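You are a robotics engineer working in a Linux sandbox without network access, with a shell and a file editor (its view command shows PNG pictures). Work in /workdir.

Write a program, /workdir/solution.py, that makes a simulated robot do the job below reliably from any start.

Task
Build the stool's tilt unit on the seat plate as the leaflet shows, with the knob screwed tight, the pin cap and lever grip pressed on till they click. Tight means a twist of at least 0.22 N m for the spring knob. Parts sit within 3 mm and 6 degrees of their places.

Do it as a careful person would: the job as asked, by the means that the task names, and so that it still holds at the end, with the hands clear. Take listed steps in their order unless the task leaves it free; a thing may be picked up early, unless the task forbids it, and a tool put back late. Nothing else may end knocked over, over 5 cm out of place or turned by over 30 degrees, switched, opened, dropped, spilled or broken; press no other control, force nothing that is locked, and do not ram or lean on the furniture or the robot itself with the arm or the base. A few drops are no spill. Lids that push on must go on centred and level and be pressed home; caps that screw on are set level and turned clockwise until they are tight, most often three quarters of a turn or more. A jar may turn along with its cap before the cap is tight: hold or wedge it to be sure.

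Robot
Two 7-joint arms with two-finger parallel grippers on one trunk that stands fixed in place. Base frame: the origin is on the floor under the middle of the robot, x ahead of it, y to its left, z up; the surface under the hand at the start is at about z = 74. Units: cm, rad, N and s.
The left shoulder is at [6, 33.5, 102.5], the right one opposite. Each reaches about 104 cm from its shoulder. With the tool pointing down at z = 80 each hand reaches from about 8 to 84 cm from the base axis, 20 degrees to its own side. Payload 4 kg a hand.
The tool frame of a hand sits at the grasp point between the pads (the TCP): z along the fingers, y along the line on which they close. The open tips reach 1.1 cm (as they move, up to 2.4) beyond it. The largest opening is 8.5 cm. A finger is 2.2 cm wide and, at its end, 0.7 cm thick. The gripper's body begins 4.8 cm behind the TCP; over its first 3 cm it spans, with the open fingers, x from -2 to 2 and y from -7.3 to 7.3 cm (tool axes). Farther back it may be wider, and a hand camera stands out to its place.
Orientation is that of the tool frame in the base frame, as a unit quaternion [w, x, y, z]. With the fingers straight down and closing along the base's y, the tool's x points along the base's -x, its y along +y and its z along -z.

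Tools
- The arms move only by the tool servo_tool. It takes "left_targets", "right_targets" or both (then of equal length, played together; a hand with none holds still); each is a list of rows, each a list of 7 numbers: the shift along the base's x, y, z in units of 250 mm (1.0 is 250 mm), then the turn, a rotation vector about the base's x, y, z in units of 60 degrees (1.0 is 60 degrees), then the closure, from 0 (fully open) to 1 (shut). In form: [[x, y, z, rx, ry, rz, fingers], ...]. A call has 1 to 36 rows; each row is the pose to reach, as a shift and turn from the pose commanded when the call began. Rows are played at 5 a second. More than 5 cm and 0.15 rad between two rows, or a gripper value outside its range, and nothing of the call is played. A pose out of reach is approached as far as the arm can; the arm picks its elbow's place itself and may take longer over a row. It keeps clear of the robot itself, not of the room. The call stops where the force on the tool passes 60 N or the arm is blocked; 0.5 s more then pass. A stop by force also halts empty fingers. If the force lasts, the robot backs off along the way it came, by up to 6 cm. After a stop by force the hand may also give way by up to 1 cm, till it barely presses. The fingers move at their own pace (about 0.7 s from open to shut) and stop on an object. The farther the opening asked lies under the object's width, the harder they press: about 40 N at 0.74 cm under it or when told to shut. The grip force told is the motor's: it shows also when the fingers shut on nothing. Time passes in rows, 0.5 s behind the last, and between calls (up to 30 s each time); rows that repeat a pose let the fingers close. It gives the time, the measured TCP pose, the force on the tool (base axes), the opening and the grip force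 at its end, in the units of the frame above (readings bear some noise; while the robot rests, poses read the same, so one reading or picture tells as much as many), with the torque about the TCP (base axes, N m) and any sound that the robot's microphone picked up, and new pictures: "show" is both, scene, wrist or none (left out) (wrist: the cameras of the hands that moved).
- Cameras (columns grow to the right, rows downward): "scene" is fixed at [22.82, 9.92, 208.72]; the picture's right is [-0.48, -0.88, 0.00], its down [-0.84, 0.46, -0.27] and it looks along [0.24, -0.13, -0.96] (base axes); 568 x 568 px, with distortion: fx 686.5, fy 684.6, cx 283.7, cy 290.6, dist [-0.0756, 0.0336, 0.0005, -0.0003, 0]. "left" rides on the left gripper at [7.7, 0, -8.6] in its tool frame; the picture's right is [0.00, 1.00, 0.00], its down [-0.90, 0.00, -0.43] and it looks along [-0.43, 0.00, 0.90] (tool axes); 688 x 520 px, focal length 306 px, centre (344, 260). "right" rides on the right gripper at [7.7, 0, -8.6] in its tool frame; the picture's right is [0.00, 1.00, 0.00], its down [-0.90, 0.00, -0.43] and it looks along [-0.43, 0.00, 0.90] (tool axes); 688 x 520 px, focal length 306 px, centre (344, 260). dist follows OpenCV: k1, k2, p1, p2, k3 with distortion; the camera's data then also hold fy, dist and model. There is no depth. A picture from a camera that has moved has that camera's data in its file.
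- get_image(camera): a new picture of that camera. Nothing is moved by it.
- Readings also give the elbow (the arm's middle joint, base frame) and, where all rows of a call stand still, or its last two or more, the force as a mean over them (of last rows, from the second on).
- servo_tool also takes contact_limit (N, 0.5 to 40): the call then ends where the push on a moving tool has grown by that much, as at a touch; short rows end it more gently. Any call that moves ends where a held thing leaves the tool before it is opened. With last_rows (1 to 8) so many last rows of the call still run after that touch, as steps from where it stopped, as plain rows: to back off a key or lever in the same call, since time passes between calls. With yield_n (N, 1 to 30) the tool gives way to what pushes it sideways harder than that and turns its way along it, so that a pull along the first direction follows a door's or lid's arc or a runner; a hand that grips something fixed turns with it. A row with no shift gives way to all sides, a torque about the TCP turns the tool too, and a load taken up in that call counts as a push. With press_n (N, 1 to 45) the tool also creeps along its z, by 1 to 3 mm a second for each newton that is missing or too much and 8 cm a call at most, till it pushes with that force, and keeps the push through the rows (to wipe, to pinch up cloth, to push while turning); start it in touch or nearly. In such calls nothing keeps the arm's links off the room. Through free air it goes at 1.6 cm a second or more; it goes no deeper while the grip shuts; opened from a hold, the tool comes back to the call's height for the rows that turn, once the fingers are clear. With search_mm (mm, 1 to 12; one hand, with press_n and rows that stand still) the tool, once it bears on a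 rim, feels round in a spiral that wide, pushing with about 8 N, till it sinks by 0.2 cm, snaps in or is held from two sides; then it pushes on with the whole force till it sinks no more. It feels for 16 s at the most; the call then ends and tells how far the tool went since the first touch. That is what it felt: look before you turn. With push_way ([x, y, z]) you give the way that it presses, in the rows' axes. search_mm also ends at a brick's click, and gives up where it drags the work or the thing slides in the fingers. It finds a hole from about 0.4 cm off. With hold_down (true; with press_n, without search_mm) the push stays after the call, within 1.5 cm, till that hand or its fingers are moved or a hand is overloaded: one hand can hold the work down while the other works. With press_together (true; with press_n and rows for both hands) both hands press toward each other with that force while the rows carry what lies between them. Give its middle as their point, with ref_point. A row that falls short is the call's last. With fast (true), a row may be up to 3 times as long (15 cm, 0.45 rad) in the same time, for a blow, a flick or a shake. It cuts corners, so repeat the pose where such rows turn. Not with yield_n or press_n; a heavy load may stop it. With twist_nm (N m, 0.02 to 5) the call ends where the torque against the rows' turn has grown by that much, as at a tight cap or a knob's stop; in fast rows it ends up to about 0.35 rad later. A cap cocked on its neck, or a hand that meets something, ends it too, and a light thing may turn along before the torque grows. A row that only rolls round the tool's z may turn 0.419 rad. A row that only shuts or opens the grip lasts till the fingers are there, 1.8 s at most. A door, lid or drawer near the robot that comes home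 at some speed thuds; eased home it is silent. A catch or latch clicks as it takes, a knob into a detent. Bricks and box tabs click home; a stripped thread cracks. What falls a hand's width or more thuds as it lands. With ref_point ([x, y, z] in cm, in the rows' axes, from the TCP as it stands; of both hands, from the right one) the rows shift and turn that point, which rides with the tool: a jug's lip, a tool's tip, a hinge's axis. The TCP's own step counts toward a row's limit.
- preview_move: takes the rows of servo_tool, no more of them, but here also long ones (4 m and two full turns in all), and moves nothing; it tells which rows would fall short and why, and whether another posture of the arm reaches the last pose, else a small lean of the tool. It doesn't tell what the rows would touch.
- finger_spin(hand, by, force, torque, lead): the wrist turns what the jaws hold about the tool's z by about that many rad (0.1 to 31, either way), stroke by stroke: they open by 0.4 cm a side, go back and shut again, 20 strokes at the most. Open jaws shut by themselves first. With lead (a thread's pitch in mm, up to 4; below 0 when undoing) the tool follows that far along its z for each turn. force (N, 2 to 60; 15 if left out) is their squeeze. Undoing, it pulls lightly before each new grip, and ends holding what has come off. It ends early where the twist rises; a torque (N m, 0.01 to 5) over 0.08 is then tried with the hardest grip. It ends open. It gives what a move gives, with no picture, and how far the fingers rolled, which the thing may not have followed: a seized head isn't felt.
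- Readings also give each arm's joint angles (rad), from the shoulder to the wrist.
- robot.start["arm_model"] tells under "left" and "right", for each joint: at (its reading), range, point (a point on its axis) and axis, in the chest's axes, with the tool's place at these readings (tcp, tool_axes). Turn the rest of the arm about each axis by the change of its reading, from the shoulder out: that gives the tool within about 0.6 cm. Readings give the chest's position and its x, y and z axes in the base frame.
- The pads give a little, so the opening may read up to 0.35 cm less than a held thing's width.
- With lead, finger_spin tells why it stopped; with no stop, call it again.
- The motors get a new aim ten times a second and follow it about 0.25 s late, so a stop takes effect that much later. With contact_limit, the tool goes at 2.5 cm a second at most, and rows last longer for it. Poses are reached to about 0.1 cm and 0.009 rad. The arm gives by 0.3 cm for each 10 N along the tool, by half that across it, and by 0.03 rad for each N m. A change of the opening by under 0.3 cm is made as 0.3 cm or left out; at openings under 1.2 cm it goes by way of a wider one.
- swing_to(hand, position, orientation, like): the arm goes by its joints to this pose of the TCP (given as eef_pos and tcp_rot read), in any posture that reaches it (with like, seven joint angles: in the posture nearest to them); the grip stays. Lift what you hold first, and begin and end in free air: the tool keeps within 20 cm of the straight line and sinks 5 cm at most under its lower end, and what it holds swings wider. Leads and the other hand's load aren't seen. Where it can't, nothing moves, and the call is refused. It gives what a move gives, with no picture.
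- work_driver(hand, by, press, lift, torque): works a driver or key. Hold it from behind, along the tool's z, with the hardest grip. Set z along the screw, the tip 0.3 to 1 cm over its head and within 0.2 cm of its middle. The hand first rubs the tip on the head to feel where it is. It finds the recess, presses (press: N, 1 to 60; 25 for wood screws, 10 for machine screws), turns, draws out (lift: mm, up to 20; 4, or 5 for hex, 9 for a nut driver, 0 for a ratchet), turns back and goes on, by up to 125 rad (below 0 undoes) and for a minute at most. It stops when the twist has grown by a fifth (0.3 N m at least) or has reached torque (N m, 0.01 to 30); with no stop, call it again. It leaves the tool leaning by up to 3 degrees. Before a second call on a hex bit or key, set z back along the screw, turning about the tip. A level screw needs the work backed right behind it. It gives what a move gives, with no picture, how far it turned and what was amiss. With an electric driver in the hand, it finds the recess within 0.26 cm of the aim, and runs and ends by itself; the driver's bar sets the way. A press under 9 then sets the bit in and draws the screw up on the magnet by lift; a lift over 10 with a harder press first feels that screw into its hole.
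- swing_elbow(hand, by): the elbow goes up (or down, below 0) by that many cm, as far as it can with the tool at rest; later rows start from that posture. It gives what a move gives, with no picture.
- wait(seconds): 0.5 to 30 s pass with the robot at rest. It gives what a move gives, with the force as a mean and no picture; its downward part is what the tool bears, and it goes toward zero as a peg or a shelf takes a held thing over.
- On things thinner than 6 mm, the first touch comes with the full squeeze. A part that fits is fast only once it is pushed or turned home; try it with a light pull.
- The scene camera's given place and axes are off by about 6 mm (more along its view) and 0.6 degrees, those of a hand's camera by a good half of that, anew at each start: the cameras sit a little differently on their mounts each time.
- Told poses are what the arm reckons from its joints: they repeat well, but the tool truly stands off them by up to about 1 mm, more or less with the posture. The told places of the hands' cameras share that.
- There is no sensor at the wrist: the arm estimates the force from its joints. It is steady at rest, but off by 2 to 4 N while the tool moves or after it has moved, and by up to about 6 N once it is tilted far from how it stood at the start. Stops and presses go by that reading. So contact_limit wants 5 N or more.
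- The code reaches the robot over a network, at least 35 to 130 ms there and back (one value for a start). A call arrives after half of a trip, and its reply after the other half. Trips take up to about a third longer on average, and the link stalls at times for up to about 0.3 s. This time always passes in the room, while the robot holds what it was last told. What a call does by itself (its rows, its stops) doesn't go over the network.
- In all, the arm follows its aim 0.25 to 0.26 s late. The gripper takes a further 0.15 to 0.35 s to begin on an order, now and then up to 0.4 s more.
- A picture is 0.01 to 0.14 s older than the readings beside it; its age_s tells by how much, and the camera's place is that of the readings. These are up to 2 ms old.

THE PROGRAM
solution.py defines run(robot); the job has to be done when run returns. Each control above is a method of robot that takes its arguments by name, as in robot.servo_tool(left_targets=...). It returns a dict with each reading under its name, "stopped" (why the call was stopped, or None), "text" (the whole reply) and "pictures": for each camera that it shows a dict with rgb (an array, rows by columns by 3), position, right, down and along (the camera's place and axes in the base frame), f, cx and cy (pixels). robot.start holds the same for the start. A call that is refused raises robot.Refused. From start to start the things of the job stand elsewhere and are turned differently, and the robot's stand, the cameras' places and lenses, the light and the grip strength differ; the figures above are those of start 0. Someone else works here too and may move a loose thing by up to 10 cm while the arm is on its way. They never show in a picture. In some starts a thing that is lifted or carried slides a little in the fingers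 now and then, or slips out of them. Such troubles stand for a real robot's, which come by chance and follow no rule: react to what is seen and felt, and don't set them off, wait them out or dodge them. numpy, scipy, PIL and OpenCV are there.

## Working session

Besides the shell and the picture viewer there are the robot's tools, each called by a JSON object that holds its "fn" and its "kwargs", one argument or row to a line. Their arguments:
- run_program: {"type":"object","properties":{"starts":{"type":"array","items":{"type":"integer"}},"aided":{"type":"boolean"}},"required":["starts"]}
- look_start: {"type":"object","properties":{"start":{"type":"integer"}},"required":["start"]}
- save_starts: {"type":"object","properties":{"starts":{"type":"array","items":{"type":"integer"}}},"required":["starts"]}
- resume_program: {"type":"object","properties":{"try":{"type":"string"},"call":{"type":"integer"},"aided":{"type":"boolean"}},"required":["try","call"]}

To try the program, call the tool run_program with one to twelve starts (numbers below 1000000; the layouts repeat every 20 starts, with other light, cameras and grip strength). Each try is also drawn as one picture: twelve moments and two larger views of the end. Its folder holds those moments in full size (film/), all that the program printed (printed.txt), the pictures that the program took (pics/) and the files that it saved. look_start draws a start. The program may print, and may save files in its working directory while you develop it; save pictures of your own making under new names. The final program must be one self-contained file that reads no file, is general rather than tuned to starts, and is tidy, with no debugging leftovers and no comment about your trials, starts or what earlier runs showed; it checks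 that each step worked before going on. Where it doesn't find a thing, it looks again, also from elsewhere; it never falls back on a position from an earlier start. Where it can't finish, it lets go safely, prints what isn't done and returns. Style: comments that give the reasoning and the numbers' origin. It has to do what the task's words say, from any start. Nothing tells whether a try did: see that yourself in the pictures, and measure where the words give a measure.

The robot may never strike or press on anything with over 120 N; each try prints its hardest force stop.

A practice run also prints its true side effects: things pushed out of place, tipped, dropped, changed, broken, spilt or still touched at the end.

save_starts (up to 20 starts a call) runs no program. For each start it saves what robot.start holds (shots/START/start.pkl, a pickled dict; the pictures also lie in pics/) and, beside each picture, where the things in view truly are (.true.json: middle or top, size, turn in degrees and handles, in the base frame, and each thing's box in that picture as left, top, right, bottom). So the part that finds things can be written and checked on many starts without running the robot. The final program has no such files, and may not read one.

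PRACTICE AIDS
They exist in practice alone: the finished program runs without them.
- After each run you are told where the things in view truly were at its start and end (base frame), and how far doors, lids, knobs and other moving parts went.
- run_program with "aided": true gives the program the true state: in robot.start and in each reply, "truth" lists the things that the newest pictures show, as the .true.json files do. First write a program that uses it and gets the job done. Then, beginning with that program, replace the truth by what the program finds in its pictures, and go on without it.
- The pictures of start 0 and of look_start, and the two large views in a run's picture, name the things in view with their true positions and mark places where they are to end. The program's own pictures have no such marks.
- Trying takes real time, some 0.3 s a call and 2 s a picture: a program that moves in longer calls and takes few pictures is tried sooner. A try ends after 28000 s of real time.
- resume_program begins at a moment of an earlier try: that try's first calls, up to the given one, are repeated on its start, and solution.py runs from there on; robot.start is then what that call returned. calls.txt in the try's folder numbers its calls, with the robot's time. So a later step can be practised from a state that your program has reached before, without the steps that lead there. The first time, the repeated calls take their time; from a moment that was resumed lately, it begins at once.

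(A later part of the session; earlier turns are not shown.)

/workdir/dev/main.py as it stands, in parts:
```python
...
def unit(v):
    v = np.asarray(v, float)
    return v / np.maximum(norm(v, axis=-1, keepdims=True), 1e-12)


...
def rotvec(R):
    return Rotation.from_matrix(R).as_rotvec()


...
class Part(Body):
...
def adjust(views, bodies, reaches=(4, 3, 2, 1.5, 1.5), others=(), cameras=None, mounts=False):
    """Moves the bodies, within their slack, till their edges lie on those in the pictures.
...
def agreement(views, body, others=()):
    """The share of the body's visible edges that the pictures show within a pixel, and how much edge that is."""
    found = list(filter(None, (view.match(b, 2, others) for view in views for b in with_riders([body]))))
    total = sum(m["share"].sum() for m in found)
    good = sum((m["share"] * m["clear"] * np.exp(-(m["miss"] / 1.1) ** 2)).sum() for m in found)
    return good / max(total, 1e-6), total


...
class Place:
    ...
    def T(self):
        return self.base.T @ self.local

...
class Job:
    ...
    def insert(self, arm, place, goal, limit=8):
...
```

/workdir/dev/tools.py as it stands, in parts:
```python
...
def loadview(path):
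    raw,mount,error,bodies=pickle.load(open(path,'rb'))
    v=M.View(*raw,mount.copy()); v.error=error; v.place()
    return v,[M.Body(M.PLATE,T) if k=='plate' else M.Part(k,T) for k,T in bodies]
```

View /workdir/runs/025_start1/film.png

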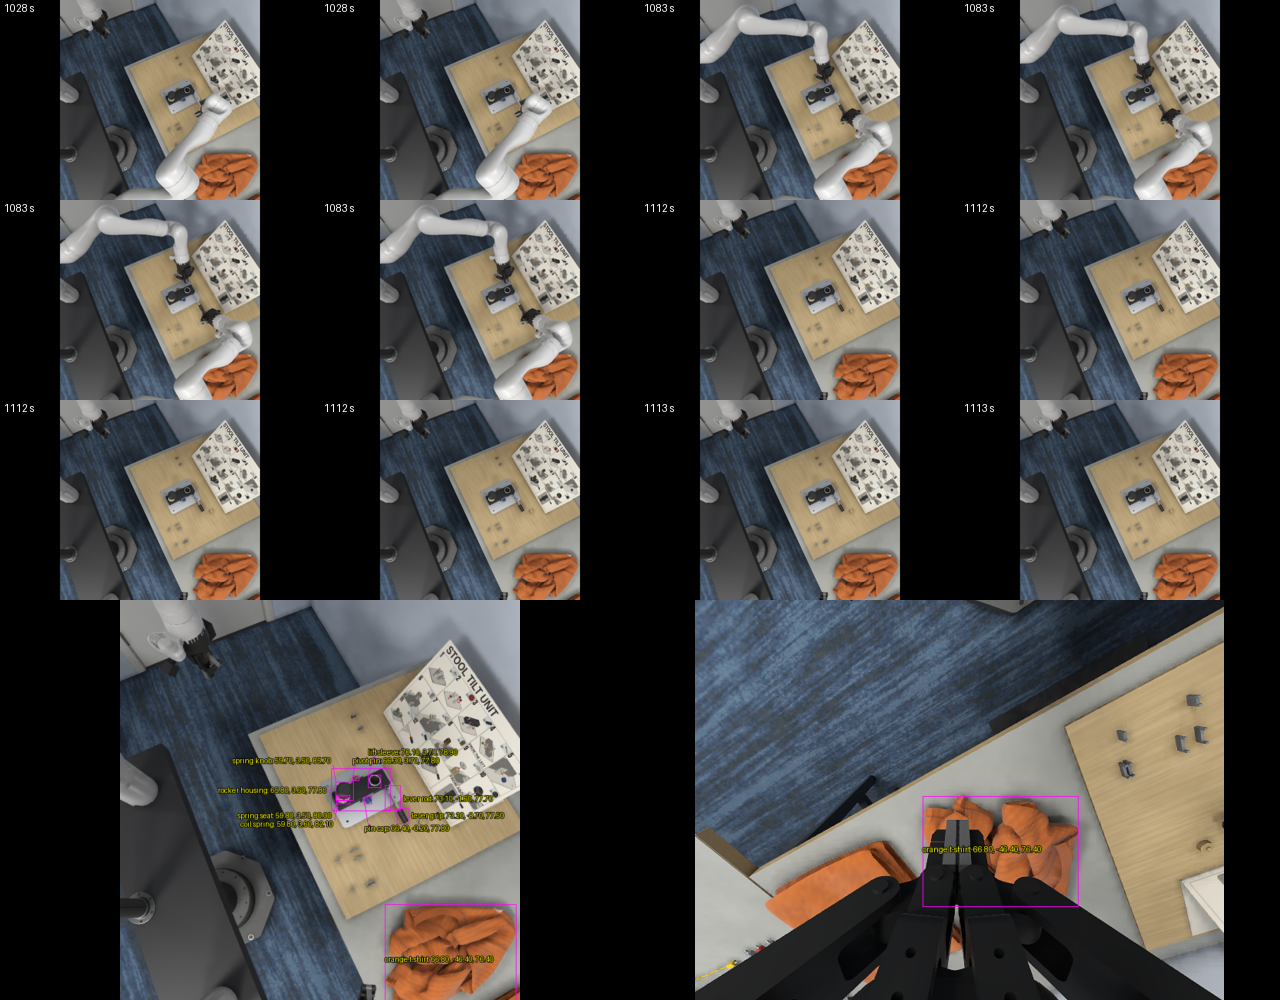

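```bash
cd /workdir/runs; grep -h "grip \|steady\|\] in \|unit\|placed\|sight" 01[2-8]_start*/notes.txt | cut -c1-150 | head -90; grep -n "steady\|finger_spin\|align\|insert\|press" 01[6789]_start1/solution.py | cut -c1-220; grep -h -A32 "heard" 025_start1/log.txt | head -40
```

```text
[41 89s] found grip [ -8.62 -15.9    1.85] 0.81 
[49 143s] grip 1.92 1.98 3.6 [-0.8  1.6  3.1] 
[53 152s] unit 0.83 1 [0.02 0.19] 0.02 
[53 152s] sight stop in hand [-0.06  0.01 -0.04] [-0.05  0.37 -0.03] (0.64, 60.23) <o053>
[56 162s] in 0.02 [-0.2  0.9  5.1] False 2.0 ["left joints allow a turn about the tool's z of: [2.094, -5.236]"] 
[59 169s] unit 0.8 1 [0.05 0.19] -0.01 
[59 169s] placed stop [0.02 0.   0.07] 0.08 (0.86, 33.29) <o059>
[66 183s] grip 1.88 1.98 3.0 [-0.7  1.4  2.1] 
[70 193s] unit 0.91 1 [0.02 0.07] -0.06 
[70 193s] sight stop in hand [-0.13  0.01  0.09] [0.01 1.46 0.  ] (0.74, 54.77) <o070>
[72 198s] in -0.15 [-3.6  3.2  4. ] False 1.92 ["left joints allow a turn about the tool's z of: [2.618, -4.014]"] 
[75 203s] unit 0.82 1 [0.02 0.04] -0.04 
[75 203s] placed stop [0.03 0.06 0.01] 1.8 (0.79, 64.57) <o075>
[82 213s] grip 1.92 1.98 3.5 [ 0.  -0.4  1.8] 
[86 226s] unit 0.78 1 [-0.01  0.1 ] -0.05 
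[86 226s] sight stop in hand [-0.11  0.02  0.11] [ 0.01 -0.24  0.  ] (0.74, 55.77) <o086>
[88 230s] in -0.1 [0.1 1.1 3.5] False 1.96 ["left joints allow a turn about the tool's z of: [2.443, -4.363]"] 
[91 236s] unit 0.82 1 [-0.02  0.12] -0.02 
[91 236s] placed stop [ 0.   -0.03  0.06] 1.87 (0.77, 65.03) <o091>
[98 247s] grip 5.2 5.2 34.2 [-0.8 -0.4  2.2] 
[102 258s] unit 0.9 1 [0.02 0.02] -0.06 
[102 258s] sight housing in hand [-0.01  0.   -0.02] [0.07 0.24 0.07] (0.88, 165.54) <o102>
[105 270s] in 0.06 [-1.   0.5  2. ] False 5.2 ["left joints allow a turn about the tool's z of: [4.014, -2.967]"] 
[108 278s] unit 0.8 1 [-0.01  0.03] -0.07 
[108 278s] placed housing [0.09 0.   0.06] 0.1 (0.88, 234.23) <o108>
[115 290s] grip 1.8 1.78 35.2 [1.4 2.2 2.2] 
[119 299s] unit 0.68 1 [0.02 0.13] -0.11 
[119 299s] sight pin in hand [-0.02  0.    0.04] [0.07 0.16 0.12] (0.77, 58.56) <o119>
[122 319s] in -0.01 [-0.7  2.5  4.5] False 1.8 ["left joints allow a turn about the tool's z of: [5.411, -1.92]"] 
[125 325s] unit 0.76 1 [0.02 0.09] 0.03 
[125 325s] placed pin [ 0.07 -0.05 -0.  ] 0.12 (0.59, 46.3) <o125>
[136 85s] grip 1.76 1.78 30.9 [ 1.6 -0.4  1.4] 
[133 33s] grip 1.76 1.78 32.4 [ 1.2 -0.8 -1.6] 
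[146 65s] grip 1.76 1.78 35.1 [ 0.4  1.6 -1.5] 
[155 104s] unit 0.66 2 [-0.06 -0.04] 0.02 
[155 104s] sight cap in hand [-0.04  0.03 -0.03] [-0.02  0.48 -0.04] (0.57, 36.72) <o155>
[165 196s] unit 0.6 3 [0.15 0.24] 0.99 
[165 196s] placed cap [-0.06 -0.02  0.01] 1.16 (0.76, 53.49) <o165>
[175 229s] grip 3.36 3.4 32.0 [-2.1 -0.4  1. ] 
[180 247s] unit 0.7 1 [0.16 0.27] 0.85 
[180 247s] sight sleeve in hand [0.01 0.03 0.02] [-0.04 -0.38 -0.01] (0.69, 97.29) <o180>
[182 253s] in -0.27 [-0.3  0.7  3.3] False 3.36 [] 
[185 261s] unit 0.79 1 [0.23 0.35] 0.83 
[185 261s] placed sleeve [ 0.06 -0.06 -0.38] 0.83 (0.85, 67.07) <o185>
[193 282s] grip 3.8 3.78 33.6 [ 0.5  0.3 -0.2] 
[197 292s] unit 0.64 1 [0.2  0.31] 0.98 
[197 292s] sight seat in hand [0.04 0.04 0.03] [-0.11 -0.33 -0.01] (0.69, 96.79) <o197>
[200 303s] in 0.08 [-0.1 -0.4  4.3] False 3.8 [] 
[203 309s] unit 0.72 1 [0.2  0.21] 0.9 
[203 309s] placed seat [0.03 0.03 0.13] 1.97 (0.7, 93.09) <o203>
[210 325s] grip 3.08 3.05 34.2 [-0.5  2.3 -1.7] 
[214 336s] unit 0.75 1 [0.17 0.22] 0.87 
[214 336s] sight spring in hand [0.02 0.04 0.01] [ 0.28 -0.97  0.08] (0.62, 74.73) <o214>
[217 345s] in 0.28 [-3.6 -1.3  5.7] False 3.08 [] 
[219 432s] in 0.16 [-4.4 -4.3 11.5] False 3.08 [] 
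[222 439s] unit 0.75 1 [0.21 0.17] 0.83 
[222 439s] placed spring [0.04 0.09 0.24] 0.71 (0.44, 78.54) <o222>
[229 454s] grip 3.56 3.58 33.3 [ 0.9  0.1 -0.1] 
[234 471s] unit 0.76 1 [0.23 0.17] 0.85 
[234 471s] sight disc in hand [0.03 0.03 0.03] [-0.09  0.37 -0.03] (0.75, 65.25) <o234>
[236 478s] in 0.09 [-1.3  0.1  4.3] False 3.56 [] 
[239 487s] unit 0.79 1 [0.26 0.22] 0.84 
[239 487s] placed disc [-0.07  0.05  0.26] 0.9 (0.79, 54.7) <o239>
[258 125s] unit 0.62 3 [0.98 0.11] 1.08 
[267 40s] grip 4.6 4.55 33.4 [ 0.2 -0.5 -0.9] 
[282 93s] grip 4.6 4.55 33.1 [-0.6  1.2  3. ] 
[285 101s] unit 0.75 1 [1.   0.11] 0.93 
[285 102s] sight knob in hand [-0.03  0.03 -0.03] [-0.05  0.94 -0.01] (0.47, 90.19) <o285>
[290 137s] steady [0.04 0.02 0.05] [-10.4  -2.6  21. ] 
016_start1/solution.py:1:import sys,pickle,traceback; sys.path.insert(0,'/workdir/dev')
017_start1/solution.py:1:import sys,pickle,traceback; sys.path.insert(0,'/workdir/dev')
017_start1/solution.py:18:        L.steadying=R.steadying=False
018_start1/solution.py:1:import sys,pickle,traceback; sys.path.insert(0,'/workdir/dev')
018_start1/solution.py:9:        goal=j.align(arm,place,drop)
018_start1/solution.py:10:        j.steady(other,(5,6*SIDE[other.hand]),40,20)
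018_start1/solution.py:15:            r=arm.read(d.rec.finger_spin(hand=arm.hand,by=by,force=25,torque=0.3,lead=1.25)); arm.aim=arm.T
019_start1/solution.py:1:import sys,pickle,traceback; sys.path.insert(0,'/workdir/dev')
019_start1/solution.py:10:            r=arm.read(d.rec.finger_spin(hand=arm.hand,by=by,force=25,torque=0.3,lead=1.25)); arm.aim=arm.T
heard: snap
stops so far: 1
## 377 servo_tool {'left_targets': '8 rows to [0.0, 0.0, 0.0, 0.0, 0.0, 0.0, 1.0]', 'right_targets': '8 rows to [0.0, 0.0, 0.0, 0.0, 0.0, 0.0, 1.0]', 'press_n': 2, 'press_together': True, 'ref_point': [-0.3500000000000014, 10.684999999999999, 0.20000000000000284]} stopped=None
t: 1081.3
left_eef_pos: [72.78, 8.59, 79.4]
left_tcp_rot: [0.185, 0.669, 0.697, -0.178]
left_wrist_force: [1.7, 4.3, 2.1]
left_mean force: [0.4, 8.09, 2.91]
left_moment: [0.02, -0.08, -0.01]
left_gripper_width: 0.0
left_grasp_force: 28.7
left_joint angles: [0.017, 1.176, -0.335, 0.859, -0.236, 1.044, -1.637]
left_elbow: [44.8, 32.9, 118.91]
right_eef_pos: [73.19, -12.97, 78.98]
right_tcp_rot: [-0.181, 0.694, -0.672, -0.186]
right_wrist_force: [1.4, -0.5, -1.1]
right_mean force: [0.35, -5.13, -0.38]
right_moment: [0.08, 0.2, 0.29]
right_gripper_width: 0.0
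right_grasp_force: 27.4
right_joint angles: [-0.049, 1.216, -0.358, 0.784, -0.208, 1.147, -1.529]
right_elbow: [45.29, -35.49, 117.31]
left joints allow a turn about the tool's z of: [5.236, -1.571]
right joints allow a turn about the tool's z of: [1.745, -5.061]
chest position: [0.01, -0.0, 102.47]
chest axes: [[1.0, 0.0, 0.0], [0.0, 1.0, 0.0], [0.0, 0.0, 1.0]]
stops so far: 1
## 378 servo_tool {'left_targets': '4 rows to [-0.05, 1.5, -0.0, 0.0, 0.0, 0.0, 1.0]'} stopped=None
t: 1082.6
left_eef_pos: [72.69, 10.02, 79.34]
left_tcp_rot: [0.186, 0.669, 0.696, -0.18]
left_wrist_force: [-0.6, 0.0, 4.9]
left_moment: [0.51, -0.33, -0.09]
```

```bash
cd /workdir; cat > t14.py <<'EOF'
import sys,glob; sys.path.insert(0,'dev')
from tools import *
from main import *
for f in sorted(glob.glob('runs/0[12]*/o*_sight.jpg')):
    p=f.replace('/o','/v').replace('_sight.jpg','.pkl')
    try: v,bs=loadview(p)
    except Exception as e: print(p,e); continue
    h=bs[0]; ray=unit(h.T[:3,3]-v.eye); y=v.tool[:3,1]
    axes=np.c_[unit(np.cross(y,ray)),y,ray]
    out=[]
    for sl in ((0.3,0.03,0.5,0.005,0.01,0.005),(0.3,0.03,0.5,0.005,0.2,0.005)):
        q=Part(h.kind,h.T,sl); q.axes=axes
        adjust([v],[q],(5,4,3,2,1.5,1.5),bs[1:])
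        out+=[((q.T[:3,3]-h.T[:3,3])@axes).round(2),round(np.degrees(rotvec(q.T[:3,:3]@h.T[:3,:3].T)@y),1),round(agreement([v],q,bs[1:])[0],2)]
    print(p[5:],h.kind,round(agreement([v],h,bs[1:])[0],2),*out)
EOF
python3 t14.py
```

```text
012_start1/v053.pkl stop 0.58 [-0.02 -0.01  0.26] 0.7 0.62 [-0.03 -0.    0.32] 3.0 0.67
012_start1/v070.pkl stop 0.62 [-0.    0.01  0.27] 0.4 0.67 [-0.    0.01  0.22] 1.4 0.67
012_start1/v088.pkl stop 0.58 [-0.    0.01  0.31] -0.2 0.64 [-0.01  0.01  0.34] -0.8 0.63
012_start1/v106.pkl housing 0.88 [-0.  0. -0.] -0.0 0.88 [-0.  0. -0.] -0.0 0.88
012_start2/v054.pkl stop 0.56 [-0.01 -0.01  0.32] 0.4 0.57 [-0.03 -0.01  0.45] 4.1 0.65
013_start1/v053.pkl stop 0.64 [-0.02  0.01  0.21] 1.2 0.72 [-0.02  0.02  0.23] 3.4 0.76
013_start1/v070.pkl stop 0.74 [-0.    0.01  0.12] 0.3 0.76 [-0.   0.   0.1] 0.8 0.76
013_start1/v086.pkl stop 0.74 [0.   0.01 0.14] -0.2 0.75 [0.   0.01 0.14] -0.5 0.75
013_start1/v102.pkl housing 0.88 [-0. -0.  0.] -0.0 0.88 [-0. -0. -0.] -0.0 0.88
013_start1/v119.pkl pin 0.77 [ 0.   -0.    0.04] -0.0 0.77 [ 0.   -0.    0.04] -0.0 0.77
016_start1/v155.pkl cap 0.57 [ 0.02 -0.01  0.33] 0.5 0.69 [ 0.01 -0.01  0.27] 2.9 0.72
016_start1/v180.pkl sleeve 0.69 [0.   0.   0.09] -0.0 0.71 [0.   0.   0.09] -0.0 0.71
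016_start1/v197.pkl seat 0.69 [ 0.    0.   -0.03] 0.1 0.7 [ 0.    0.   -0.03] 0.1 0.69
016_start1/v214.pkl spring 0.62 [ 0.   -0.   -0.14] -0.8 0.65 [ 0.   -0.   -0.15] -0.9 0.65
016_start1/v234.pkl disc 0.75 [-0.   -0.    0.05] -0.1 0.75 [-0.   -0.    0.08] -0.7 0.76
018_start1/v285.pkl knob 0.47 [-0.   -0.   -0.02] 0.6 0.47 [-0.   -0.01 -0.04] 1.7 0.48
021_start1/v325.pkl rod 0.47 [ 0.13 -0.03  0.34] -2.1 0.44 [ 0.3  -0.04  0.79] -8.0 0.58
022_start1/v351.pkl grip 0.91 [0.   0.   0.04] -0.3 0.92 [0.   0.   0.05] -0.4 0.92
```

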